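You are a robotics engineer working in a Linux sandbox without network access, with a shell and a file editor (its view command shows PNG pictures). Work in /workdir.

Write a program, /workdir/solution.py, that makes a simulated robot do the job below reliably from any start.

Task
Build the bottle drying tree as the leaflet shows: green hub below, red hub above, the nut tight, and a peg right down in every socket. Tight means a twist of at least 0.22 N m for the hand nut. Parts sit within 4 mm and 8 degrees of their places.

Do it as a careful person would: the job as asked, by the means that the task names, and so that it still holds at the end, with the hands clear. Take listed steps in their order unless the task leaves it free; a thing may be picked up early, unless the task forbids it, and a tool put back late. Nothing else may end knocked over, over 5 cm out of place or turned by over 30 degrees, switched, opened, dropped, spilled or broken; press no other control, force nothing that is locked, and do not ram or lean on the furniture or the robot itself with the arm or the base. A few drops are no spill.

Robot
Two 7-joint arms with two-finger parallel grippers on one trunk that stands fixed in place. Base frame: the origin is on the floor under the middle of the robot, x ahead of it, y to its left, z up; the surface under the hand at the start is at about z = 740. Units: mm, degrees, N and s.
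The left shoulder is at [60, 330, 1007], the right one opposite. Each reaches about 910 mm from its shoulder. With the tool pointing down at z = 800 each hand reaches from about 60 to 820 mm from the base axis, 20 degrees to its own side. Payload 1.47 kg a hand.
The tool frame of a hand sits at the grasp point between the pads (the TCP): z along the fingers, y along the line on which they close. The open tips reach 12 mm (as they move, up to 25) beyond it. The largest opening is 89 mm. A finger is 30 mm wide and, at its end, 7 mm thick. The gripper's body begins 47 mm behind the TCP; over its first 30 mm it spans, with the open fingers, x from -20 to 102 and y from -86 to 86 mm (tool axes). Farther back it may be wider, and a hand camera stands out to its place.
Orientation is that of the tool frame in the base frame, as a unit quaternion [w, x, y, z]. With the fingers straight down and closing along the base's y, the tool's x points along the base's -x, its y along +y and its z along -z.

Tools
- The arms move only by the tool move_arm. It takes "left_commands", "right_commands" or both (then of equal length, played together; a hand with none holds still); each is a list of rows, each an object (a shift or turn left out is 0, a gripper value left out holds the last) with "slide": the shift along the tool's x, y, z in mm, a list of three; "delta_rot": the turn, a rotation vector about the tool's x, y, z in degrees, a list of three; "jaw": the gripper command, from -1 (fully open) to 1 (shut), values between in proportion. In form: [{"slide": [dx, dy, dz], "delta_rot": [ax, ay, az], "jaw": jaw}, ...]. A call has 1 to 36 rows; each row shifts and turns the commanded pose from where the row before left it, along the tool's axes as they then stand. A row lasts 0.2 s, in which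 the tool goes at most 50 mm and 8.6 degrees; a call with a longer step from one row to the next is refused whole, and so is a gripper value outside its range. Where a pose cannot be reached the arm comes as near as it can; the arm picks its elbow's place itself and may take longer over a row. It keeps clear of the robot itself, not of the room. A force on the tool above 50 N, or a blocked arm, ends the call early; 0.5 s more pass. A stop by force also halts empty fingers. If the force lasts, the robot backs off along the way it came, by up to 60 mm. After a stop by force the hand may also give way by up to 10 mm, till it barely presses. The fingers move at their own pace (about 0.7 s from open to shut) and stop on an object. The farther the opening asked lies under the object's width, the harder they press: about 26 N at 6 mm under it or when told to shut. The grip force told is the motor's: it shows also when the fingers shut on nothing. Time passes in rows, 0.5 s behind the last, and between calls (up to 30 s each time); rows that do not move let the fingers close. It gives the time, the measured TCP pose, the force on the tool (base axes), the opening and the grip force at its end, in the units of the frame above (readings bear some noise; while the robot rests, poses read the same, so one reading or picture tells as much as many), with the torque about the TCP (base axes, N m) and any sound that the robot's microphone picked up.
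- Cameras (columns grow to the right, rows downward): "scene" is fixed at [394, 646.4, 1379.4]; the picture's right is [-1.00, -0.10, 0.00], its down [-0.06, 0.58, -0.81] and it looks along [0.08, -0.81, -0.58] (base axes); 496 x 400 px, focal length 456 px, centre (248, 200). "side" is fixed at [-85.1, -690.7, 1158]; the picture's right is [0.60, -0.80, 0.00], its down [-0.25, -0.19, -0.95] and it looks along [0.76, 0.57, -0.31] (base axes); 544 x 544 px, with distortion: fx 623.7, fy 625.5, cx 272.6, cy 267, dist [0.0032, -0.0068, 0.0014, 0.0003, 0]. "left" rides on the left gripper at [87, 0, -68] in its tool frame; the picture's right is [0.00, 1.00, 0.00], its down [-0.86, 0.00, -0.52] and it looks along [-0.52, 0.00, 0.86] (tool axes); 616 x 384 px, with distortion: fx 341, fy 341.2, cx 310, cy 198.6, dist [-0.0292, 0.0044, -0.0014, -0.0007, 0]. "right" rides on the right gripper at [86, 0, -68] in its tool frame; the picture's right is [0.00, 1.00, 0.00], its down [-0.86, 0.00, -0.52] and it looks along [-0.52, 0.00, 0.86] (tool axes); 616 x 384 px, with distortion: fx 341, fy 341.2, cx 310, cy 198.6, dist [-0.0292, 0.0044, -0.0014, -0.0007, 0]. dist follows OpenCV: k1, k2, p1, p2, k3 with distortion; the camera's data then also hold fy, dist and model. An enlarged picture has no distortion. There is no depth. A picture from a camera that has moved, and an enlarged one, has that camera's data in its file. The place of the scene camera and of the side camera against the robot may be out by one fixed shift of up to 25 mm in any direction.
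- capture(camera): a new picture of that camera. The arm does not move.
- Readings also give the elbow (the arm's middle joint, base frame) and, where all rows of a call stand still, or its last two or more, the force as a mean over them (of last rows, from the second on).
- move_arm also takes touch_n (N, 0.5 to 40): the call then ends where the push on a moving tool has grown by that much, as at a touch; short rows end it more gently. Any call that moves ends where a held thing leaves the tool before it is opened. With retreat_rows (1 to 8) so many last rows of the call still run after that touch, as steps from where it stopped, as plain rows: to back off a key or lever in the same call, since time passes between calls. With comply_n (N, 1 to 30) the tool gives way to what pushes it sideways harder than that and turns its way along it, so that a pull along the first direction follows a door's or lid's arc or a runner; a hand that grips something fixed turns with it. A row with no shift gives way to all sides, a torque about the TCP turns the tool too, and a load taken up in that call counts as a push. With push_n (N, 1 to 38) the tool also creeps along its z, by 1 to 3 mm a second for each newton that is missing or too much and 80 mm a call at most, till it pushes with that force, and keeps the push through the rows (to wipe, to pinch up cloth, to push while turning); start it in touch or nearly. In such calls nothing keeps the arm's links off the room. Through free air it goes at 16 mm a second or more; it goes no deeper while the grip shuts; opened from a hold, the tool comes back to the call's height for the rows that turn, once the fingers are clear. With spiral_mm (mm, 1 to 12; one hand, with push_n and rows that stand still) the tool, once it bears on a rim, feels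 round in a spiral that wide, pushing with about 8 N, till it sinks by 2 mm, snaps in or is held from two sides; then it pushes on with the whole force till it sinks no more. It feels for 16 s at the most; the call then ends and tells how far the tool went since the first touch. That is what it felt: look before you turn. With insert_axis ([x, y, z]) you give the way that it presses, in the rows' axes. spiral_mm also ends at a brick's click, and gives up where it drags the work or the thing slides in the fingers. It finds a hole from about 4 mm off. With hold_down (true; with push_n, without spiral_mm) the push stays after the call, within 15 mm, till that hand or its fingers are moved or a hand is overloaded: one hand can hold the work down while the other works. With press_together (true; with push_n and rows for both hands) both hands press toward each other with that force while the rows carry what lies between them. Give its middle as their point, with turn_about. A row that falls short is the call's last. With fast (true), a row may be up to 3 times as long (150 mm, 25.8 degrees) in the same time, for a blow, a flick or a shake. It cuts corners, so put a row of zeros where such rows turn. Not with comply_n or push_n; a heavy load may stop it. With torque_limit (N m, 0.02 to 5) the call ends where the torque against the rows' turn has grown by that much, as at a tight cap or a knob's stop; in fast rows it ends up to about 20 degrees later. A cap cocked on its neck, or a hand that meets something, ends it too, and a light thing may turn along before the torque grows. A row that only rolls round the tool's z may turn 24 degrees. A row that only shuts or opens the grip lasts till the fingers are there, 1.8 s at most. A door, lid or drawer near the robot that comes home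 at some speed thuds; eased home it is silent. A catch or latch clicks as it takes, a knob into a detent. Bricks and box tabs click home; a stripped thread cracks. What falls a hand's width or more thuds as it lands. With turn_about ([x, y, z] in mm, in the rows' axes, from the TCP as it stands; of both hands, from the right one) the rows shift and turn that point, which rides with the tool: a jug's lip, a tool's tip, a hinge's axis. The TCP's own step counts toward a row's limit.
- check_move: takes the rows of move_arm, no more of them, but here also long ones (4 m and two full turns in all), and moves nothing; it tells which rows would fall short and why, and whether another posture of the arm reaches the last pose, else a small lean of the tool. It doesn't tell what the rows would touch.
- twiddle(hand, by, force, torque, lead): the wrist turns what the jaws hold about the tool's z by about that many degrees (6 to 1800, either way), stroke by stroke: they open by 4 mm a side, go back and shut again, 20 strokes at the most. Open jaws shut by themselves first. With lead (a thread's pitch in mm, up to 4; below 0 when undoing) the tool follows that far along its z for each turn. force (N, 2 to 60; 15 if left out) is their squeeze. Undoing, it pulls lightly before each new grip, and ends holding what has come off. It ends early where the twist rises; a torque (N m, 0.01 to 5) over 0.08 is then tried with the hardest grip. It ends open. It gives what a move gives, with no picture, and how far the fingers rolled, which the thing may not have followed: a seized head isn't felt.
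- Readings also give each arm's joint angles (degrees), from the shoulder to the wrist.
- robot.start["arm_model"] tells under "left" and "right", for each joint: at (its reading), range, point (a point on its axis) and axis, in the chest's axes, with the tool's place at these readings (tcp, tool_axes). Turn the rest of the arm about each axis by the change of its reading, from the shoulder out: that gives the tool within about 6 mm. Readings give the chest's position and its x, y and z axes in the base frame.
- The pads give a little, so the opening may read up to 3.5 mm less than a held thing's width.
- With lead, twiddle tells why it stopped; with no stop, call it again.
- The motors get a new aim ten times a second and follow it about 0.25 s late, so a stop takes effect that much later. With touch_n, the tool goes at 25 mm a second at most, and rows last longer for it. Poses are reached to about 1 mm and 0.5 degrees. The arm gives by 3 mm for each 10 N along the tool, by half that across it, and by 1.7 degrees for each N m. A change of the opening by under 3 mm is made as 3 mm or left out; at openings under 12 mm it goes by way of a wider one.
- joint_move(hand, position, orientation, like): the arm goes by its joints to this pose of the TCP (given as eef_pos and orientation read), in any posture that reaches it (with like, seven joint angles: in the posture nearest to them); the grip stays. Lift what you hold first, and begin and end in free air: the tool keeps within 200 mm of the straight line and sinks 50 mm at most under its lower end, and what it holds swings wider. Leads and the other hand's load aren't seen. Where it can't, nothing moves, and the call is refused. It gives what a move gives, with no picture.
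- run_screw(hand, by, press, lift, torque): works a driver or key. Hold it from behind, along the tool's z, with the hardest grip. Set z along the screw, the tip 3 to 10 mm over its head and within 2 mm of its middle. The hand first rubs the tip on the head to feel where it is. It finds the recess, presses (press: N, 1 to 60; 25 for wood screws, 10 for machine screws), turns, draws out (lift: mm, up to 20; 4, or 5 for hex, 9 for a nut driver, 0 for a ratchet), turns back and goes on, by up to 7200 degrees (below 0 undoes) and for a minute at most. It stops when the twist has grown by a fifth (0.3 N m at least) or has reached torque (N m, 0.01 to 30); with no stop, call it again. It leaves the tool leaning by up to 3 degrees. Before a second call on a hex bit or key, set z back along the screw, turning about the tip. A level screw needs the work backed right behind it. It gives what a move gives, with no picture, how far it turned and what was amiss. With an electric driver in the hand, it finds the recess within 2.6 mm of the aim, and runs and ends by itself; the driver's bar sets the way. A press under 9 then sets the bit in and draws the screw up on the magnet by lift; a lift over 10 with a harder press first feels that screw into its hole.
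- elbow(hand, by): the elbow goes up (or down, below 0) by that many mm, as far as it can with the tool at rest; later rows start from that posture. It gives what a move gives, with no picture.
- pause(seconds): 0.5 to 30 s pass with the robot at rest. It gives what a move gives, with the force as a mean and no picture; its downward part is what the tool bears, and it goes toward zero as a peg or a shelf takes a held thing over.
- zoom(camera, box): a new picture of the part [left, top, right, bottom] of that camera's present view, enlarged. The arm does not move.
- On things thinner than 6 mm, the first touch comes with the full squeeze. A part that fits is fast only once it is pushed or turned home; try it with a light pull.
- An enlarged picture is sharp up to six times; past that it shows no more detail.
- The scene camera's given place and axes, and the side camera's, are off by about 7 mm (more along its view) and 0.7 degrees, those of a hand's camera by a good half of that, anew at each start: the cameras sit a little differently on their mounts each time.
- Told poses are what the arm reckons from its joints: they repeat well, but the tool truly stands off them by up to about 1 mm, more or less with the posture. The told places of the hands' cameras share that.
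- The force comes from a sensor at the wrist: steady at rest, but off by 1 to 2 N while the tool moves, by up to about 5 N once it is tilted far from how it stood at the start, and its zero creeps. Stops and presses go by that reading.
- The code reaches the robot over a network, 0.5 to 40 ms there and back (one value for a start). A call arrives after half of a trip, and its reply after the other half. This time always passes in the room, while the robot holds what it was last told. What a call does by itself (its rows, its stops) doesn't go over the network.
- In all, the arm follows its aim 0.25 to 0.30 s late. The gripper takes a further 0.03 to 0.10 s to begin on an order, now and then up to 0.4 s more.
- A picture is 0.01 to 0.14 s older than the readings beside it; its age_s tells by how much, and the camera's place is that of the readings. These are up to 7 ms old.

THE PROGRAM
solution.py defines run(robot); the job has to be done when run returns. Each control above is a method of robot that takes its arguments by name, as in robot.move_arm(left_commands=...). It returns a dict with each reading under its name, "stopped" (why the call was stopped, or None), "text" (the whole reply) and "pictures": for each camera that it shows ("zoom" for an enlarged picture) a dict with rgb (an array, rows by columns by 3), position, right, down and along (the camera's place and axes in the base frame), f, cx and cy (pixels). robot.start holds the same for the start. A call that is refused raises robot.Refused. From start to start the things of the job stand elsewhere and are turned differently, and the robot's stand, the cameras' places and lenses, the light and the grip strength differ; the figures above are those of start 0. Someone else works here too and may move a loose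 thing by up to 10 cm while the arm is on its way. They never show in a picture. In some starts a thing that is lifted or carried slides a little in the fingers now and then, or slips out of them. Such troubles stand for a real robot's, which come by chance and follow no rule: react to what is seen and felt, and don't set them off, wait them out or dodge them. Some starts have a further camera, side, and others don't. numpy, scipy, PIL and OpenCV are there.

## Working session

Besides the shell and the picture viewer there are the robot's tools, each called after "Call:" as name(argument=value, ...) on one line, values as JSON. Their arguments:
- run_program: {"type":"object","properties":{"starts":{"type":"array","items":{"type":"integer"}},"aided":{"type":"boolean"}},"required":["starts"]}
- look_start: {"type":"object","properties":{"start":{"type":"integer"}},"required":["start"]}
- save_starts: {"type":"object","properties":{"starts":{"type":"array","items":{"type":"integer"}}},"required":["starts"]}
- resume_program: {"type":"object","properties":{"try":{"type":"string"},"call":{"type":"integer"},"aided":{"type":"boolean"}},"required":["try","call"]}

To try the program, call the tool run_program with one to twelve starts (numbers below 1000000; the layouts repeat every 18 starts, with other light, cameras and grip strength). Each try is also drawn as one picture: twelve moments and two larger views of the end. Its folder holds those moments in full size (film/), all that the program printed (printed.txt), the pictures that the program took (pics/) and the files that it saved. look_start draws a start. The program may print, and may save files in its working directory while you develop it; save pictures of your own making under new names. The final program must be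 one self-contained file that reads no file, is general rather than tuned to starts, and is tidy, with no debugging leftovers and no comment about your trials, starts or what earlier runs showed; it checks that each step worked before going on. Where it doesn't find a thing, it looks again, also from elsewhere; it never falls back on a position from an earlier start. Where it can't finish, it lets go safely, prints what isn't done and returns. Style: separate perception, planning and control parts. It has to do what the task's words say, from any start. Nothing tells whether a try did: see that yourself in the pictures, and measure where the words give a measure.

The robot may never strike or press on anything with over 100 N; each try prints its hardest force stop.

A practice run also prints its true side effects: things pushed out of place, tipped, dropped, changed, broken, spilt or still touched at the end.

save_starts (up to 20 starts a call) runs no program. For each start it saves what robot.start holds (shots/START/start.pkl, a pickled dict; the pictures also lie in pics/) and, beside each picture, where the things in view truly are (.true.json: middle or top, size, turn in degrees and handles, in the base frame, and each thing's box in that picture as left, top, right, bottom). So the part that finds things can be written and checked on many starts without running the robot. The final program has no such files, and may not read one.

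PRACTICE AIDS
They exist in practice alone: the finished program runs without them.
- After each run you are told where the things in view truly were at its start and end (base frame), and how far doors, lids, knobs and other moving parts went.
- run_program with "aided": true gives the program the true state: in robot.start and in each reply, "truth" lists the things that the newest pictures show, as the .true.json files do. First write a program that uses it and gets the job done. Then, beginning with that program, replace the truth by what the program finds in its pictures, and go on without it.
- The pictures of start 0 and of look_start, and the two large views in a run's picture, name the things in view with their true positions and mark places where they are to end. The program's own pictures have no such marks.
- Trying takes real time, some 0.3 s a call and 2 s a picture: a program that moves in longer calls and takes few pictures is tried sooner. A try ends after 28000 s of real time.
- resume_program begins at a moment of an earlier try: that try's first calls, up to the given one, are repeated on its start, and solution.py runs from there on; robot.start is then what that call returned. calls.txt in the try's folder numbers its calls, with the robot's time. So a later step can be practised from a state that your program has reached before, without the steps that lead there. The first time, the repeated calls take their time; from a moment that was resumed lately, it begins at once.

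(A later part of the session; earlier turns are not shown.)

```bash
cd /workdir && cat src/60_scout.py src/70_hands.py src/80_task.py
```

```text
# ======================================================================================
# Perception with the arms: looking the table over, and measuring things from close by
# ======================================================================================

KIT = {DISH: 1, BLOCK: 2, GREEN_HUB: 1, RED_HUB: 1, SPACER: 1, NUT: 1}


class Scout:
    """Keeps what is believed of the bench true to what the hand cameras show."""

    def __init__(self, crew):
        self.crew, self.bench, self.calibrated = crew, crew.bench, set()

    def with_blockers(self, view, without=()):
        view.blockers += [(thing.kind.shape, thing.pose) for thing in self.bench.placed(without)]
        return view

    def close_up(self, arm, thing, border, spot=None):
        """An enlarged view of a thing, or of the room that it may take up round a spot."""
        balls = thing.balls() if spot is None else balls_at(spot, thing.kind.patch[1])
        view = self.with_blockers(arm.zoom_on(balls[:, :3], border + balls[:, 3].max()), [thing])
        if thing.kind is PEG and thing.holder is None:
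            view.bring_out_wood()
        return view

    def sight(self, arm, thing, reach=20.0):
        """The pose of a thing that stands upright within reach mm of where it is believed to, or None."""
        if arm.sees(thing.balls()[:, :3]) < 0.7:
            return None
        kind, (height, lean) = thing.kind, (2, 0.2) if arm in self.calibrated else (20, 3)
        guess = Guess(thing.pose, [reach, reach, height, lean, lean, 0.1 if kind is DISH else kind.period / 2])
        pose, support = locate([self.close_up(arm, thing, reach)], kind.shape, guess, 1.0 if kind.width < 50 else 2.0)
        return pose if support > GOOD_SUPPORT else None

    def survey(self):
        """Finds all that stands on the table, from ever more lookouts, and then all that has fallen."""
        charts, found = [], [thing for thing in self.bench.things if thing.astray or thing.tumbled]
        for part in found:
            self.bench.lose(part)
        for arm in self.crew.lookouts():
            charts.append(Chart(arm.look()))
            for kind in KIT:
                self.find_in(charts[-1], arm, kind, found)
            if len(charts) >= 4 and not self.bench.one(LEAFLET):
                self.map_surroundings(charts)
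            if self.bench.one(LEAFLET) and not self.missing(found):
                break
        for part in [thing for kind in FITTING_GRIPS for thing in self.bench.all(kind)]:
            if part.astray or part.kind in self.missing(found):
                self.track_down(part)
                found.append(part)
        self.crew.stand_back()
        if self.missing(found):
            raise Setback("not found on the table: " + ", ".join(kind.name for kind in self.missing(found)))

    def missing(self, found):
        return [kind for kind, count in KIT.items()
                if sum(thing in found or thing.holder is not None for thing in self.bench.all(kind)) < count]

    def map_surroundings(self, charts):
        self.bench.outline, pose = table_outline(charts), find_leaflet(charts)
        if pose is not None:
            self.bench.things.append(Thing(LEAFLET, pose))

    def find_in(self, chart, arm, kind, found):
        """Takes a close look at each patch of the kind's colour, and adds what it proves to be to found."""
        for spot in chart.spots(kind) if kind in self.missing(found) else []:
            taken = any(length(spot - t.pose[:3, 3]) < t.kind.width / 2 + 10 for t in found if not t.astray)
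            if taken or kind not in self.missing(found):
                continue
            known = [thing for thing in self.bench.all(kind) if thing not in found]
            thing = min(known, key=lambda t: length(t.pose[:3, 3] - spot), default=None) or Thing(kind, shift(spot))
            before = thing.pose
            thing.put(upright(*spot, yaw_of(before)))
            pose = self.sight(arm, thing, 20 + kind.width / 8)
            thing.put(before if pose is None else upright(*pose[:2, 3], TABLE_Z, yaw_of(pose)))
            if pose is not None:
                found.append(thing)
                if not known:
                    self.bench.things += [thing] + [Thing(k, local, thing) for k, local in COMES_WITH.get(kind, [])]

    def track_down(self, part):
        """Looks for a part in the seats near where it was last, then round there, then all over the table."""
        self.bench.lose(part)
        self.crew.stand_back()
        for seat in self.bench.empty_seats_near(part):
            caught = [] if part.kind in (PEG, NUT) else [seat.depth - (STUD_Z - SHOULDER_Z)]
            if any(self.height_in(part, seat, 1, height) is not None for height in [0.0] + caught):
                return
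        below = np.r_[part.middle[:2], TABLE_Z]
        for arm in itertools.chain(self.crew.viewpoints(below, 3 * [420], [5, 25]), self.crew.lookouts()):
            for spot, axis in self.glimpses(arm, part)[:2]:
                stops = self.crew.viewpoints(spot, 3 * [280], [10, 25, 40], across=axis * (part.kind is PEG))
                views = [self.close_up(each, part, 25.0, spot) for each in stops]
                pose, support = locate_tumbled(views, part.kind, spot, 20.0) if len(views) > 1 else (None, 0.0)
                if support > GOOD_SUPPORT:
                    return self.bench.regain(part, pose)
        raise Setback(f"the {part.kind.name} is nowhere to be found")

    def glimpses(self, arm, part):
        """The middles and axes of all that looks like the part from where the arm is, the likeliest first."""
        found = []
        for spot in Chart(self.with_blockers(arm.look())).blobs(part.kind):
            if self.bench.inset(spot) > -15:
                view = self.close_up(arm, part, 35.0, spot)
                pose, support = locate_tumbled([view], part.kind, spot, 30.0)
                pixel = view.project(place(pose, part.kind.height / 2 * Z))[0]
                found += [(support, view.on_level(pixel, spot[2]), pose[:3, 2])] * bool(support > GOOD_SUPPORT)
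        return [glimpse[1:] for glimpse in sorted(found, key=lambda glimpse: -glimpse[0])]

    def calibrate(self, arm):
        """Finds how the camera sits on the hand, by looking at a hub from several sides."""
        hub = min(self.bench.all(GREEN_HUB) + self.bench.all(RED_HUB),
                  key=lambda thing: length(thing.pose[:3, 3] - arm.kinematics.shoulder))
        sightings = []
        for _ in self.crew.viewpoints(place(hub.pose, 35 * Z), [260] + 5 * [170], [5, 30, 50], arms=[arm]):
            pose = self.sight(arm, hub)
            if pose is None:
                raise Setback(f"the {hub.kind.name} is not where it was")
            camera = arm.pose @ arm.mount
            sightings.append((camera, inverse(camera) @ pose))
        correction, disagreement = solve_mount(sightings) if len(sightings) > 3 else (None, np.inf)
        if disagreement > 2.0:
            raise Setback(f"too few views of the {hub.kind.name} agree")
        arm.mount = arm.mount @ correction
        self.calibrated.add(arm)

    def inspect_tree(self):
        """Tells from close by how the square post, and so the whole tree, is turned."""
        dish, red_hub = self.bench.one(DISH), self.bench.one(RED_HUB)
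        top = red_hub if red_hub.holder is dish else self.bench.one(POST)
        for arm in self.crew.viewpoints(place(dish.pose, SHOULDER_Z * Z), 3 * [200], [30, 45]):
            pose = self.sight(arm, top)
            if pose is not None:
                pose = pose @ inverse(top.local)
                dish.put(upright(*pose[:2, 3], TABLE_Z, yaw_of(pose)))
                return
        raise Setback(f"the {top.kind.name} does not show where the dish stands")

    def inspect(self, thing):
        """Measures a thing on the tree from two sides."""
        stops = self.crew.viewpoints(thing.middle, 2 * [220], [30, 45, 60])
        self.pinpoint([self.close_up(arm, thing, 8.0) for arm in stops], thing)

    def confirm(self, arm, part, within=8.0):
        """Measures a part anew; it has to be close to where it was believed to be."""
        if part.tumbled:
            guess = Guess(part.pose, [1.5, 3, 3, 2, 1, 1], shift(part.kind.height / 2 * Z))
        else:
            guess = Guess(part.pose, [2, 2, 2, 4, 4, 0.1] if part.kind is PEG else [8, 8, 2, 0.1, 0.1, 30])
        pose, support = locate([self.close_up(arm, part, 10.0)], part.kind.shape, guess)
        if support < FAIR_SUPPORT or np.max(length(part.balls(pose) - part.balls())) > within:
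            raise Setback(f"the {part.kind.name} is not where it was")
        part.put(pose, part.holder)

    def close_up_held(self, viewer, part, border):
        """An enlarged view of a held part, given in the frame of the tool that holds it."""
        view, arm = self.close_up(viewer, part, border), part.holder
        view.pose, view.blockers = inverse(arm.pose) @ view.pose, [(fingers_shape(arm.opening), np.eye(4))]
        return view

    def inspect_held(self, arm):
        """Looks at the held part from the side, with the other hand's camera, which can tell a slide from a tip."""
        part = self.crew.held_by(arm)
        stops = self.crew.viewpoints(part.middle, 3 * [270], [70, 85], [self.crew.other(arm)], arm.pose[:3, 0])
        for viewer in stops:
            view, guess = self.close_up_held(viewer, part, 30.0), guess_held(part.kind, part.local, 30, 40)
            in_hand, support = locate([view], part.kind.shape, guess)
            if support > GOOD_SUPPORT:
                part.local = in_hand
                return

    def take_bearings(self, arm, part, landmark=None):
        """Looks from two sides at how the held part lies in the fingers, and at a landmark beyond it."""
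        held, beyond = [], []
        for tool in self.crew.leeway(arm):
            arm.feel_to(tool)
            arm.rest()
            held.append(self.close_up_held(arm, part, 14.0))
            if landmark and arm.sees(landmark.balls()[:, :3]) > 0.2:
                beyond.append(self.close_up(arm, landmark, 8.0))
        in_hand, support = locate_held(held, part.kind, part.local)
        if support < GOOD_SUPPORT or not arm.holds(part):
            raise Setback(f"the {part.kind.name} is not in the fingers as it was gripped")
        part.local = in_hand
        self.pinpoint(beyond, landmark)

    def pinpoint(self, views, thing):
        """Measures a thing if enough of it is in sight, and moves what it rides on to match."""
        if sum(len(view.edges_of(thing.kind.shape, thing.pose)[0]) for view in views) < 50:
            return
        pose, support = locate(views, thing.kind.shape, Guess(thing.pose, [6, 6, 2, 0.1, 0.1, 6]))
        if support < FAIR_SUPPORT:
            raise Setback(f"the {thing.kind.name} is not where it was")
        tree, moved = thing.holder, shift((pose - thing.pose)[:3, 3])
        if tree:
            tree.put(pose @ inverse(thing.local) if thing.kind is POST else moved @ tree.pose)
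        thing.put(pose, tree)

    def height_in(self, part, seat, tries=3, expected=0.0):
        """How far the part stands over the bottom of the seat, seen from the side; None if it does not show there."""
        before, kind, there = (part.local, part.holder), part.kind, shift(expected * Z)
        span = [1.5, 1.5, 25, 6, 6, 0.1] if kind is PEG else [2.5, 2.5, 15, 2, 2, kind.period / 2]
        aim = place(seat.pose @ there, 0.8 * kind.height * Z)
        for arm in self.crew.viewpoints(aim, tries * [200], [25, 45, 65], across=seat.pose[:3, 2]):
            part.local, part.holder = seat.local @ there, seat.holder
            pose, support = locate([self.close_up(arm, part, 25.0)], kind.shape, Guess(part.pose, span))
            if support > GOOD_SUPPORT:
                part.put(pose, seat.holder)
                part.astray = False
                return seat.height_of(part)
            part.local, part.holder = before
        return None


# ======================================================================================
# Control: taking parts and fitting them
# ======================================================================================

# The nut has to hold 0.22 N m; the wrist's readings need a margin on top of that.
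PROOF_TORQUE, TIGHTENING_TORQUE = 0.26, 0.31
# The dish would turn along with the nut unless it is pressed on the table.
STEADYING_PUSH = 8.0


class Fitter:
    """The handling steps. One that fails takes the hand clear, and raises a Setback."""

    def __init__(self, crew, scout):
        self.crew, self.scout, self.bench = crew, scout, crew.bench

    def pick(self, errand, lift=LIFT):
        arm, part, opening = errand.arm, errand.part, opening_for(errand.part.kind, errand.hold)
        arm.open_to(opening)
        likeness = self.crew.enter(arm, pick_routes(part, errand.hold[None])[0], opening)
        part.local, outside = part.local @ likenesses(part)[likeness], arm.pose
        try:
            for short in (30, 0):
                self.scout.confirm(arm, part)
                arm.feel_to(backed_off(part.pose @ errand.hold, short))
                arm.rest()
            self.scout.confirm(arm, part, 3.0)
            arm.shut()
            lifted = shift(lift * way_out(part)) @ arm.pose
            part.put(part.pose, arm)
            if not arm.holds(part):
                raise Setback(f"the fingers shut to {arm.opening:.0f} mm on the {part.kind.name}")
            arm.feel_to(lifted, 15)
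        except Setback:
            if part.holder is not None:
                self.bench.lose(part)
            arm.open_to(opening)
            arm.line_to(outside, 10)
            raise

    def let_go(self, arm, part):
        arm.open_to(opening_for(part.kind, inverse(part.local)))
        part.put(part.pose)
        arm.line_to(backed_off(arm.pose, LEAVE_DISTANCE), 10)
        arm.rest()

    @contextmanager
    def delivering(self, arm, part, seat, landmark=None):
        """Starts the held part into its seat, and lets go of it after the work within.

        If anything fails, the hand comes clear of the seat: with the part if that comes easily, else without it.
        """
        offset = (inverse(seat.pose) @ part.pose)[:3, 3]
        started = length(offset[:2]) < 5 and offset[2] < seat.depth - 3
        if not started:
            hold = inverse(part.local)
            twin = self.crew.enter(arm, put_routes(seat, hold[None])[0], opening_for(part.kind, hold))
            seat.local = seat.local @ twins(part.kind)[twin]
        try:
            if landmark and not started:
                self.scout.take_bearings(arm, part, landmark)
                self.feel_in(arm, part, seat)
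            yield
        except Setback:
            arm.rest()
            rise = max(0.0, seat.depth + HOVER - seat.height_of(part)) * seat.pose[:3, 2]
            if not arm.holds(part) or arm.line_to(shift(rise) @ arm.pose, 5, touch_n=10):
                self.let_go(arm, part)
                self.bench.lose(part)
            raise
        self.let_go(arm, part)
        part.local, part.holder = seat.local @ seat.lie, seat.holder

    def feel_in(self, arm, part, seat):
        """Finds the way into the seat; where the part meets the rim, it is tried ever farther to the side."""
        arm.feel_to(seat.tool_for(part, seat.depth + HOVER / 2))
        for count in range(14):
            aside = rotate(seat.pose @ spin(Z, 137.5 * count), 1.3 * math.sqrt(count) * X)
            arm.settle_on(shift(aside) @ seat.tool_for(part, seat.depth + 4))
            if self.feed(arm, part, seat, seat.depth - 6, arm.rest(), 3) < seat.depth - 3:
                return
        raise Setback(f"the {part.kind.name} did not find its way in")

    def feed(self, arm, part, seat, height, idle, limit, stride=8.0):
        """Moves the part down to that height over its seat, or till it meets limit N; gives the height reached.

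        idle is the force on the tool when nothing pushes. Under load the arm bends aside, which jams the part;
        so after each stride the hand is steered back on a line, and that line gives way to side forces.
        """
        line = place(inverse(seat.pose), arm.pose[:3, 3])[:2]
        for _ in range(20):
            force, now = rotate(inverse(seat.pose), arm.rest() - idle), seat.height_of(part)
            if now < height + 0.7 or force[2] > limit - 1.5 or self.crew.has_dropped(arm):
                break
            line += MM_PER_NEWTON * force[:2] * (length(force[:2]) > 1.2)
            way = np.r_[line - place(inverse(seat.pose), arm.pose[:3, 3])[:2], -min(now - height, stride)]
            goal = shift(rotate(seat.pose, way)) @ arm.pose
            if arm.line_to(goal, max(stride / 8, 1), touch_n=limit - force[2]) and seat.height_of(part) > now - 1.0:
                break
        arm.rest()
        if self.crew.has_dropped(arm):
            raise Setback(f"the {part.kind.name} slipped out of the fingers")
        return seat.height_of(part)

    def lower(self, arm, part, seat, idle):
        """Takes the part down, briskly at first, till it rests on something."""
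        self.feed(arm, part, seat, 6, idle, 9, 40.0)
        self.feed(arm, part, seat, -10, idle, 4)

    def set_down(self, arm, part, seat):
        """Puts the held part on the table, or a peg in a hole of a block."""
        with self.delivering(arm, part, seat, seat.holder):
            if seat.holder is None:
                with suppress(Setback):
                    self.scout.take_bearings(arm, part)
                arm.feel_to(seat.tool_for(part, HOVER))
            self.lower(arm, part, seat, arm.rest())

    def slide_on(self, arm, part, seat):
        """Threads a hub or the spacer on the square post, turning it to and fro where it catches."""
        with self.delivering(arm, part, seat, self.bench.one(POST)):
            idle, shoulder = arm.rest(), seat.depth - (STUD_Z - SHOULDER_Z)
            for twist in (3, -6, 9, -12, 15, -18, 9):
                if self.feed(arm, part, seat, shoulder - 12, idle, 5) < shoulder - 8:
                    return self.lower(arm, part, seat, idle)
                arm.line_to(part.pose @ shift(Z) @ spin(Z, twist) @ inverse(part.local))
            raise Setback(f"the {part.kind.name} did not go on the post")

    def screw_on(self, arm, nut, seat):
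        """Sets the nut on the stud, runs it down, and feels that it is tight."""
        with self.delivering(arm, nut, seat, self.bench.one(RED_HUB)):
            self.feed(arm, nut, seat, seat.depth - 8, arm.rest(), 3)
            for _ in range(5):
                if arm.twiddle(1800, TIGHTENING_TORQUE, THREAD_PITCH):
                    break
            torque = arm.tighten(TIGHTENING_TORQUE, STEADYING_PUSH)
        if torque < PROOF_TORQUE:
            raise Setback(f"the nut took a twist of only {torque:.2f} N m")
        print(f"The nut took a twist of {torque:.2f} N m.")

    def plug_in(self, arm, peg, seat):
        """Pushes the peg through the socket's tight part, then on with no more than the grip can bear.

        Gives the height over its seat at which it stopped.
        """
        with self.delivering(arm, peg, seat, seat.holder):
            idle = arm.rest()
            if self.feed(arm, peg, seat, -8, idle, 4, 3.0) < -7:
                raise Setback("the peg met nothing, so it is not in the socket")
            self.feed(arm, peg, seat, 1, idle, 22, 3.0)
            height = self.feed(arm, peg, seat, -6, idle, 16, 2.0)
            if height > seat.depth / 3:
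                raise Setback("the peg stuck on its way in")
        return height

    def press_home(self, peg, seat):
        """Pushes on the peg's end with the shut finger tips; gives the height over its seat at which it stopped."""
        routes, dislike = press_routes(seat, max(seat.height_of(peg), 0.0) + 8), 10 * awkwardness(PRESSING_HOLDS)
        self.crew.stand_back()
        arm = min(self.crew.arms, key=lambda arm: np.min(self.crew.rate(arm, routes, 0)[0] + dislike))
        arm.shut()
        chosen = self.crew.enter(arm, routes, 0, dislike)
        hold, start = PRESSING_HOLDS[chosen], routes[chosen, 0]
        arm.settle_on(start)
        idle = arm.rest()
        arm.line_to(seat.pose @ hold, 3.0, touch_n=4)
        height = self.feed(arm, Thing(PEG, inverse(hold), arm), seat, -4, idle, 32, 2.5)
        arm.line_to(shift(35 * seat.pose[:3, 2]) @ arm.pose, 5)
        return height


# ======================================================================================
# The job
# ======================================================================================

ATTEMPTS = 8
SURELY_HOME, HOME = 2.0, 3.0


class Job:
    """The leaflet's steps, in their order."""

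    def __init__(self, robot):
        self.bench = Bench()
        self.crew = Crew(robot, self.bench)
        self.scout = Scout(self.crew)
        self.fitter = Fitter(self.crew, self.scout)
        self.done, self.tried, self.setbacks = [], [], 0

    def steps(self):
        steps = [(f"the {kind.name} on the post", self.stack, kind) for kind in (GREEN_HUB, SPACER, RED_HUB)]
        steps += [("the nut tight", self.stack, NUT)]
        steps += [(f"peg {n} in the {hub.name}", self.add_peg, hub) for hub in (GREEN_HUB, RED_HUB) for n in "1234"]
        return steps

    def undone(self):
        return [name for name, _, _ in self.steps()[len(self.done):]]

    def errands(self, parts, seats, holds):
        self.crew.stand_back()
        return share_out(plan_errands(self.crew.arms, self.crew.obstacles, parts, seats, holds, self.tried))

    def pick(self, errand, lift=LIFT):
        self.tried.append(errand)
        self.fitter.pick(errand, lift)
        return errand.arm, errand.part, errand.seat

    def take_stock(self):
        """Looks at everything anew."""
        self.crew.note_losses()
        if len(self.scout.calibrated) < 2:
            self.scout.survey()
        for arm in self.crew.arms:
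            if arm not in self.scout.calibrated:
                self.scout.calibrate(arm)
        self.scout.survey()
        for arm in filter(self.crew.held_by, self.crew.arms):
            self.scout.inspect_held(arm)

    def put_by(self, arm, anywhere):
        """Frees the hand: a peg goes back in a block unless anywhere will do, anything else on the table."""
        part = self.crew.held_by(arm)
        holes = self.bench.empty_holes() if part.kind is PEG and not anywhere else []
        seat = self.crew.handiest(arm, holes) or self.crew.handiest(arm, self.bench.seats_on_table(part))
        if seat is None:
            raise Setback(f"there is no place to put the {part.kind.name} by")
        self.fitter.set_down(arm, part, seat)

    def fetch(self, kind, seats, later=()):
        """Gets a part in hand for one of the seats, sparing those that suit the later seats; gives arm, part, seat."""
        for arm in filter(self.crew.held_by, self.crew.arms):
            seat = self.crew.handiest(arm, seats) if self.setbacks % 2 else None
            if seat:
                return arm, self.crew.held_by(arm), seat
            self.put_by(arm, self.setbacks > ATTEMPTS / 2)
        for _ in range(5):
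            fallen = [part for part in self.bench.loose(kind) if part.tumbled][:1]
            parts = fallen or self.bench.loose(kind)
            holds = FALLEN_PEG_GRIPS if fallen and kind is PEG else FITTING_GRIPS[kind]
            errands = [e for e in self.errands(parts, [*seats, *later * (not fallen)], holds) if e.seat in seats]
            if errands:
                return self.pick(max(errands, key=lambda errand: errand.cost))
            self.fitter.set_down(*self.pick(self.plan_relay(parts, seats)))
            if fallen:
                self.scout.survey()
        raise Setback(f"no hand can take the {kind.name} so as to fit it")

    def plan_relay(self, parts, seats):
        """An errand that stands a part where a hand can take it to one of the seats, or else lays it in the open."""
        part, kind = parts[0], parts[0].kind
        stands = self.bench.empty_holes() if kind is PEG else self.bench.seats_on_table(part)
        stands = [stand for stand in stands if self.errands([stand], seats, FITTING_GRIPS[kind])]
        rests = [self.bench.seats_on_table(part, turns) for turns in RESTS[kind] if part.tumbled]
        hold_sets = shifting_grips(part, Obstacles(self.bench.balls(), self.bench.planes()))
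        for stops, holds in itertools.product(filter(None, [stands] + rests), hold_sets):
            for errand in self.errands(parts, stops, holds):
                return errand
        raise Setback(f"no hand can get at the {kind.name}")

    def measure(self, part, seat):
        """How far over the bottom of its seat the camera shows the part."""
        height = self.scout.height_in(part, seat)
        if height is None:
            self.bench.lose(part)
            raise Setback(f"the {part.kind.name} does not show in its place")
        return height

    def stack(self, kind):
        part, seat = self.bench.one(kind), self.bench.seat_on_post(kind)
        if self.bench.occupant(seat):
            errands = self.errands([part], [seat], FITTING_GRIPS[kind])
            if not errands:
                raise Setback(f"no hand can get at the {kind.name}")
            arm = self.pick(errands[0], 0.0)[0]
        else:
            arm = self.fetch(kind, [seat])[0]
        (self.fitter.screw_on if kind is NUT else self.fitter.slide_on)(arm, part, seat)
        if abs(self.measure(part, seat)) > HOME:
            raise Setback(f"the {kind.name} is not right down")
        return part

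    def open_sockets(self, kind):
        return [seat for seat in self.bench.seats_for_pegs(self.bench.one(kind))
                if self.bench.occupant(seat) not in self.done]

    def add_peg(self, kind):
        """A peg that is not both felt and seen to be right down is pressed home."""
        now, later = self.open_sockets(kind), self.open_sockets(RED_HUB) if kind is GREEN_HUB else []
        seat, felt = next(filter(self.bench.occupant, now), None), np.inf
        if seat is None:
            self.scout.inspect(self.bench.one(kind))
            arm, peg, seat = self.fetch(PEG, now, later)
            felt = self.fitter.plug_in(arm, peg, seat)
        peg = self.bench.occupant(seat)
        seen = abs(self.measure(peg, seat))
        in_doubt = max(seen, abs(felt)) > SURELY_HOME if self.setbacks < ATTEMPTS / 2 else seen > HOME
        if in_doubt and abs(self.fitter.press_home(peg, seat)) > HOME:
            raise Setback("the peg is not right down")
        peg.local = seat.local
        return peg

    def carry_out(self):
        """Goes through the steps; after a setback everything is looked at anew, and the step is tried again."""
        while self.undone() and self.setbacks < ATTEMPTS:
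            name, action, kind = self.steps()[len(self.done)]
            try:
                if self.setbacks or not self.done:
                    self.take_stock()
                self.scout.inspect_tree()
                self.done.append(action(kind))
                self.tried, self.setbacks = [], 0
            except Setback as setback:
                print(f"Setback with {name}: {setback}")
                self.setbacks += 1

    def leave(self):
        """Puts by what is still held, and takes the hands clear."""
        for anywhere in (False, True, True):
            try:
                self.crew.note_losses()
                for arm in filter(self.crew.held_by, self.crew.arms):
                    self.put_by(arm, anywhere)
            except Setback as setback:
                print(f"Setback on leaving: {setback}")
        with suppress(Setback):
            self.crew.stand_back()


def run(robot):
    job = Job(robot)
    try:
        job.carry_out()
    finally:
        job.leave()
        print("Not done: " + "; ".join(job.undone()) if job.undone() else "The drying tree is built.")
```

```bash
cd /workdir && cat src/30_find.py src/35_bench.py src/50_control.py
```

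```text
# ======================================================================================
# Perception: finding things by their colour, and telling how they stand
# ======================================================================================

CELL = 4.0
FIELD = np.stack(np.meshgrid(np.arange(150, 1300, CELL), np.arange(-900, 900, CELL), indexing="ij"), -1)


def sort_colours(rgb):
    """Masks of the colours that matter. They are judged against the table's, which cancels light and cast."""
    colour = cv2.GaussianBlur(rgb.astype(np.float32), (0, 0), 1.0) + 6
    green = colour[..., 1]
    red, blue = np.log(colour[..., 0] / green), np.log(colour[..., 2] / green)
    yellowest = blue <= np.percentile(blue, 25)
    red, blue = red - np.median(red[yellowest]), blue - np.median(blue[yellowest])
    table = ((np.abs(red) < 0.1) & (blue < 0.2)).astype(np.float32)
    light = np.log(green * (cv2.blur(table, (121, 121)) + 0.01)
                   / (cv2.blur(green * table, (121, 121)) + 0.01 * np.median(green[yellowest])))
    grey = (blue > 0.28) & (np.abs(red + 0.16) < 0.2)
    return {"table": table, "green": red < -0.4, "red": red > 0.5, "grey": grey, "white": grey & (light > -0.3),
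            "black": grey & (light < -0.55), "wood": (red > 0.05) & (red < 0.3) & (blue > 0.05) & (blue < 0.33),
            "tan": np.abs(red + 0.35 * blue - 0.13) < 0.07}


def offsets_within(radius):
    steps = np.arange(-(radius // CELL), radius // CELL + 1) * CELL
    return np.stack(np.meshgrid(steps, steps, indexing="ij"), -1)


def share_under(layer, stencil):
    return cv2.filter2D(layer, -1, (stencil / stencil.sum()).astype(np.float32), borderType=cv2.BORDER_CONSTANT)


class Chart:
    """A wide view, sorted by colour and laid out over the table as if seen from above."""

    def __init__(self, view):
        self.view, self.masks = view, sort_colours(view.rgb)

    def layer(self, colour, height=0.0):
        """Which cells of FIELD show the colour at that height over the table, and which are in sight."""
        points = np.dstack([FIELD, np.full(FIELD.shape[:2], TABLE_Z + height)])
        pixels = self.view.project(points)[0]
        seen = self.view.contains(pixels, 2)
        seen[seen] = ~self.view.blocked(points[seen], 3.0)
        shown = cv2.remap(self.masks[colour].astype(np.float32), pixels.astype(np.float32), None, cv2.INTER_LINEAR)
        return shown * seen, seen.astype(np.float32)

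    def spots(self, kind):
        """Places where a patch of the kind's colour and size lies on the table, the likeliest first."""
        colour, radius, height = kind.patch
        (shown, seen), table = self.layer(colour, height), self.layer("table", height)[0]
        away = length(offsets_within(radius + 32))
        inside, around = away <= radius, (away > radius + 10) & (away <= radius + 32)
        in_sight = share_under(seen, around) + 1e-3
        score = share_under(shown, inside) + share_under(0.4 * (table - seen) - shown, around) / in_sight
        score *= (share_under(seen, inside) > 0.9) & (in_sight > 0.6)
        found = []
        while score.max() > 0.35 and len(found) < 3:
            best = FIELD[np.unravel_index(score.argmax(), score.shape)]
            near = length(FIELD - best) < 2 * radius
            found.append(np.r_[FIELD[near & (score > score.max() - 0.05)].mean(0), TABLE_Z])
            score[near] = 0
        return found

    def blobs(self, kind):
        """Places close enough together to cover all that shows of the kind's colour."""
        colour, radius, height = kind.patch
        shown, disc, found = self.layer(colour, height)[0], length(offsets_within(radius)) <= radius, []
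        while (area := share_under(shown, disc) * disc.sum() * CELL ** 2).max() > 400:
            near = length(FIELD - FIELD[np.unravel_index(area.argmax(), area.shape)]) < radius + 18
            found.append(np.r_[np.average(FIELD[near], 0, shown[near]), TABLE_Z + height])
            shown[near] = 0
        return found


def merged_layer(charts, colour):
    shown, seen = np.sum([chart.layer(colour) for chart in charts], 0)
    return shown / np.maximum(seen, 1)


def table_outline(charts):
    """Corners of the smallest convex patch that holds all that was seen of the table."""
    bare = cv2.morphologyEx((merged_layer(charts, "table") > 0.45).astype(np.uint8), cv2.MORPH_OPEN, np.ones((11, 11)))
    return cv2.convexHull(FIELD[bare > 0].astype(np.float32))


def wall_behind(outline):
    """The upright plane (normal, offset) through the table's far edge."""
    toward_robot = rotate(spin(Z, wrap(cv2.minAreaRect(outline)[2], 90)), -X)
    return toward_robot, (outline[:, 0] @ toward_robot[:2]).min()


def find_leaflet(charts):
    """The leaflet's pose, from the long straight edge where white meets the table; None if it does not show."""
    white, table = merged_layer(charts, "white"), merged_layer(charts, "table")
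    offsets, best_score, guess = offsets_within(LEAFLET_WIDTH / 2 + 70), 0.2, None
    for yaw in np.arange(-60, 60, 2.0):
        back, across = np.moveaxis(offsets @ spin(Z, yaw)[:2, :2], -1, 0)
        inside = (np.abs(back - 10) < 10) & (np.abs(across) < LEAFLET_WIDTH / 2)
        before = (np.abs(back + 10) < 10) & (np.abs(across) < LEAFLET_WIDTH / 2)
        score = share_under(white, inside) * share_under(table, before)
        for side in (-1, 1):
            beside = (np.abs(back - 20) < 20) & (np.abs(side * across - LEAFLET_WIDTH / 2 - 30) < 30)
            score *= np.clip(2 * share_under(table, beside), 0.5, 1)
        if score.max() > best_score:
            best_score, (x, y) = score.max(), FIELD[np.unravel_index(score.argmax(), score.shape)]
            guess = Guess(upright(x, y, TABLE_Z, yaw), [16, 40, 4, 0.2, 0.2, 4])
    return guess and guess.after(fit_shape([chart.view for chart in charts], LEAFLET.shape, guess, np.zeros(6), 15))


def solve_mount(sightings):
    """How a camera sits off its told place, from sightings (told camera pose, hub in the camera's frame).

    Gives the correction, and by how much (mm) the sightings still disagree.
    """
    told, seen = np.swapaxes(sightings, 0, 1)
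    seen, first = seen @ shift(40 * Z), told[0] @ seen[0]

    def misfit(values):
        misses = inverse(upright(*values[6:]) @ shift(40 * Z)) @ told @ nudge(values[:6]) @ seen
        return np.r_[misses[:, :3, 3].ravel() / 0.4, turn_of(misses).ravel() / 0.3,
                     values[:6] / [4, 4, 4, 0.5, 0.5, 0.5], (values[8] - TABLE_Z) / 0.5]

    solution = least_squares(misfit, np.r_[np.zeros(6), first[:3, 3], yaw_of(first)], loss="soft_l1", f_scale=2.0)
    return nudge(solution.x[:6]), 0.4 * np.abs(solution.fun[:3 * len(told)]).max()


# ======================================================================================
# What is believed of the workplace
# ======================================================================================


class Bench:
    """What is believed of the table and of the things on it."""

    def __init__(self):
        self.things, self.outline = [], None

    def planes(self):
        """Until the table has been looked over, all up to above the tallest part counts as taken."""
        return [(Z, TABLE_Z + 225)] if self.outline is None else [(Z, TABLE_Z), wall_behind(self.outline)]

    def all(self, kind):
        return [thing for thing in self.things if thing.kind is kind]

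    def one(self, kind):
        return next(iter(self.all(kind)), None)

    def riding_on(self, holder):
        return [thing for thing in self.things if thing.holder is holder]

    def loose(self, kind):
        return [thing for thing in self.all(kind) if thing.holder in [None] + self.all(BLOCK)]

    def lose(self, part):
        part.put(part.pose)
        part.astray = True

    def regain(self, part, pose):
        """Notes where a part that was astray has been found."""
        kind, middle = part.kind, shift(part.kind.height / 2 * Z)
        if kind is SPACER and pose[2, 2] < 0:
            pose = pose @ end_for_end(kind)
        if kind is PEG:
            ends = place(pose, [[0, 0, 0], [0, 0, PEG_LENGTH]])
            if ends[:, 2].max() < TABLE_Z + 9:
                ends[:, 2] = TABLE_Z + kind.width / 2
            pose = frame_along(ends[1] - ends[0], ends.mean(0)) @ inverse(middle)
        part.put(pose)
        part.astray = False
        if not part.tumbled:
            part.put(upright(*pose[:2, 3], TABLE_Z, yaw_of(pose)))

    def placed(self, without=()):
        return [thing for thing in self.things if thing not in without and not thing.astray]

    def balls(self, without=()):
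        return np.vstack([thing.balls() for thing in self.placed(without)] + [np.zeros((0, 4))])

    def seat_on_post(self, kind):
        return Seat(kind, shift(SEAT_Z[kind.name] * Z), self.one(DISH), STUD_Z - SEAT_Z[kind.name])

    def seats_for_pegs(self, holder):
        if holder.kind is BLOCK:
            return [Seat(PEG, hole, holder, HOLE_DEPTH) for hole in BLOCK_HOLES]
        return [Seat(PEG, mouth @ shift(-SOCKET_DEPTH * Z), holder, SOCKET_DEPTH) for mouth in holder.kind.mouths]

    def occupant(self, seat):
        riders = [thing for thing in self.riding_on(seat.holder) if thing.kind is seat.kind]
        return next((thing for thing in riders if length((inverse(seat.local) @ thing.local)[:2, 3]) < 8), None)

    def empty_holes(self, holders=(BLOCK,)):
        seats = [seat for thing in self.things if thing.kind in holders for seat in self.seats_for_pegs(thing)]
        return [seat for seat in seats if not self.occupant(seat)]

    def empty_seats_near(self, part):
        """The seats into which the part may have got from where it was last, the nearest first."""
        seats = self.empty_holes((BLOCK, GREEN_HUB, RED_HUB)) if part.kind is PEG else [self.seat_on_post(part.kind)]
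        away = [length((seat.pose - part.pose)[:2, 3]) for seat in seats]
        return [seats[i] for i in np.argsort(away) if away[i] < 120]

    def inset(self, spot):
        """How far the spot lies inside the table's edge; below 0 also behind the leaflet's foot."""
        inset = cv2.pointPolygonTest(self.outline, tuple(map(float, spot[:2])), True)
        for leaflet in self.all(LEAFLET):
            back, across, _ = place(inverse(leaflet.pose), spot)
            inset = min(inset, max(-back, abs(across) - LEAFLET_WIDTH / 2))
        return inset

    def seats_on_table(self, part, turns=(np.eye(4),)):
        """Handy seats with room all round, in which the part lies turned in one of these ways."""
        spots = np.transpose(grid(np.arange(320, 700, 60.0), np.arange(-420, 440, 70.0), [TABLE_Z]))
        kind, balls = part.kind, self.balls([part])
        balls[:, 2] = TABLE_Z
        room = np.minimum(distances(spots, balls), [self.inset(spot) for spot in spots])
        order = np.argsort(length(spots[:, :2] - [420, 0]) - 3 * np.minimum(room, 110))
        spots = spots[order][room[order] > 50][:max(3, 10 // len(turns))]
        lies = turns @ shift(-kind.height / 2 * Z)
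        lies = shift(np.outer(-place(lies, kind.shape.points)[..., 2].min(1), Z)) @ lies
        return [Seat(kind, shift(spot), lie=lie) for spot in spots for lie in lies]


# ======================================================================================
# Control: one arm's motions and pictures
# ======================================================================================


class Setback(Exception):
    """A step did not work out; the message tells what was seen or felt."""


class NoWay(Setback):
    """A move could not be planned, or the robot would not make it."""


class Link:
    """The robot, with its newest readings."""

    def __init__(self, robot):
        self.robot, self.readings = robot, robot.start

    def call(self, control, **arguments):
        try:
            reply = getattr(self.robot, control)(**arguments)
        except self.robot.Refused as refusal:
            raise NoWay(f"{control} was refused: {refusal}") from refusal
        if "left_eef_pos" in reply:
            self.readings = reply
        return reply


def rows_between(start, goal, step, degrees=6.0):
    """Rows of move_arm for a straight way."""
    way, twist = goal[:3, 3] - start[:3, 3], turn_of(inverse(start) @ goal)
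    count = max(1, math.ceil(max(length(way) / step, length(twist) / degrees)))
    return [{"slide": rotate(inverse(start @ turn(twist * i / count)), way / count).tolist(),
             "delta_rot": (twist / count).tolist()} for i in range(count)]


STILL = {"slide": [0, 0, 0]}
MM_PER_NEWTON = 0.2


class Arm:
    """An arm with its gripper and camera; mount is the camera's pose in the tool's frame."""

    def __init__(self, link, side):
        self.link, self.side = link, side
        start = link.robot.start
        chest = frame(np.transpose(start["chest axes"]), start["chest position"])
        self.kinematics = Kinematics(start["arm_model"][side], chest)
        self.rest()
        picture = link.call("capture", camera=side)["pictures"][side]
        axes = Rotation.from_matrix(np.transpose([picture[axis] for axis in ("right", "down", "along")])).as_matrix()
        self.mount = inverse(self.pose) @ frame(axes, picture["position"])
        self.lens = View(picture, self.mount)

    def reading(self, name):
        return np.array(self.link.readings[f"{self.side}_{name}"], float)

    @property
    def pose(self):
        return frame(Rotation.from_quat(np.roll(self.reading("orientation"), -1)).as_matrix(), self.reading("eef_pos"))

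    @property
    def joints(self):
        return self.reading("joint angles")

    @property
    def opening(self):
        return float(self.reading("opening"))

    def holds(self, part):
        """Whether the fingers press on something as wide as the part that rides on this arm."""
        return abs(self.opening - width_in(part.kind, inverse(part.local))) < 7 and self.reading("finger_force") > 5

    def rest(self):
        """Lets the arm come to rest; gives the force on the tool."""
        self.link.call("pause", seconds=0.5)
        return self.reading("mean force")

    def run_rows(self, rows, **options):
        """Gives the reason why the arm stopped early, or None."""
        for first in range(0, len(rows), 36):
            reply = self.link.call("move_arm", **{f"{self.side}_commands": rows[first:first + 36]}, **options)
            if reply["stopped"]:
                return reply["stopped"]
        return None

    def line_to(self, goal, step=20.0, **options):
        return self.run_rows(rows_between(self.pose, goal, step), **options)

    def feel_to(self, goal, limit=6.0):
        """Goes straight to the goal by a way that ought to be free, and stops at a touch."""
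        start = self.pose
        stopped = self.line_to(goal, 5.0, touch_n=limit)
        if stopped and length(self.pose[:3, 3] - goal[:3, 3]) > 2.5:
            if "force" in stopped:
                self.line_to(start, 5.0)
            raise Setback(stopped)

    def settle_on(self, goal, step=15.0, within=0.4):
        """Goes straight to the goal through free air and trims what the arm falls short by."""
        for _ in range(4):
            stopped = self.run_rows(rows_between(self.pose, goal, step) + [STILL])
            rest = inverse(self.pose) @ goal
            miss = max(length(rest[:3, 3]), length(turn_of(rest)))
            if stopped or miss < within:
                break
        if stopped or miss > 2.0:
            raise Setback(f"the {self.side} hand stayed {miss:.1f} off its aim ({stopped})")

    def swing_to(self, joints):
        """Goes to a posture by the joints, in pieces short enough to keep to the planned way."""
        start = self.joints
        pieces = math.ceil(np.max(np.abs(joints - start) / [50, 50, 70, 50, 70, 70, 170]) + 1e-6)
        for posture in np.linspace(start, joints, pieces + 1)[1:]:
            tool = self.kinematics.forward(posture)[0][0]
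            reply = self.link.call("joint_move", hand=self.side, position=tool[:3, 3].tolist(), like=posture.tolist(),
                                   orientation=np.roll(Rotation.from_matrix(tool[:3, :3]).as_quat(), 1).tolist())
            if reply["stopped"]:
                raise Setback(f"the {self.side} arm was stopped: {reply['stopped']}")

    def twiddle(self, angle, torque, lead):
        return self.link.call("twiddle", hand=self.side, by=angle, force=25, torque=torque, lead=lead)["stopped"]

    def twist_felt(self, count):
        """The torque against a turn about the tool's z, as a mean of so many readings."""
        moments = []
        for _ in range(count):
            self.rest()
            moments.append(self.reading("moment"))
        return -np.mean(moments, 0) @ self.pose[:3, 2]

    def tighten(self, torque, push):
        """Winds the wrist back, grips, pushes and turns bit by bit, up to that torque; gives the most felt."""
        rolled = self.joints[6] * np.sign(self.kinematics.axes[6] @ self.kinematics.tool[:3, 2])
        self.line_to(self.pose @ spin(Z, min(0.0, 50 - rolled)))
        idle_twist, idle, felt, most = self.twist_felt(12), self.rest(), [0.0, 0.0], 0.0
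        self.shut()
        while most < torque and len(felt) < 28:
            give = MM_PER_NEWTON / 2 * rotate(inverse(self.pose), self.rest() - idle) * [1, 1, 0]
            self.run_rows([{"slide": give.tolist(), "delta_rot": [0, 0, 2.2]}], push_n=push, hold_down=True)
            felt.append(self.twist_felt(4) - idle_twist)
            most = max(most, np.mean(felt[-3:]))
        return most

    def open_to(self, opening):
        self.run_rows([{"jaw": float(np.clip(1 - 2 * opening / FULL_OPENING, -1, 1))}])

    def shut(self):
        self.open_to(0.0)

    def view_from(self, picture):
        return View(picture, self.pose @ self.mount, [(fingers_shape(self.opening), self.pose)])

    def look(self):
        return self.view_from(self.link.call("capture", camera=self.side)["pictures"][self.side])

    def sees(self, points):
        """The share of the points that the camera has in its picture."""
        return self.lens.contains(self.lens.project(points, self.pose @ self.mount)[0]).mean()

    def zoom_on(self, points, border=8.0):
        """An enlarged view of the points, with a border (mm) round them."""
        pixels, depths = self.lens.project(points, self.pose @ self.mount)
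        border, size = border * self.lens.f / np.median(depths), self.lens.size
        low, high = np.clip(pixels.min(0) - border, 0, size), np.clip(pixels.max(0) + border, 0, size)
        half = size / 2 * np.clip(np.max((high - low) / size), 1 / 6, 0.95)
        middle = np.clip((low + high) / 2, half, size - half)
        box = np.r_[middle - half, middle + half].round(1).tolist()
        return self.view_from(self.link.call("zoom", camera=self.side, box=box)["pictures"]["zoom"])
```

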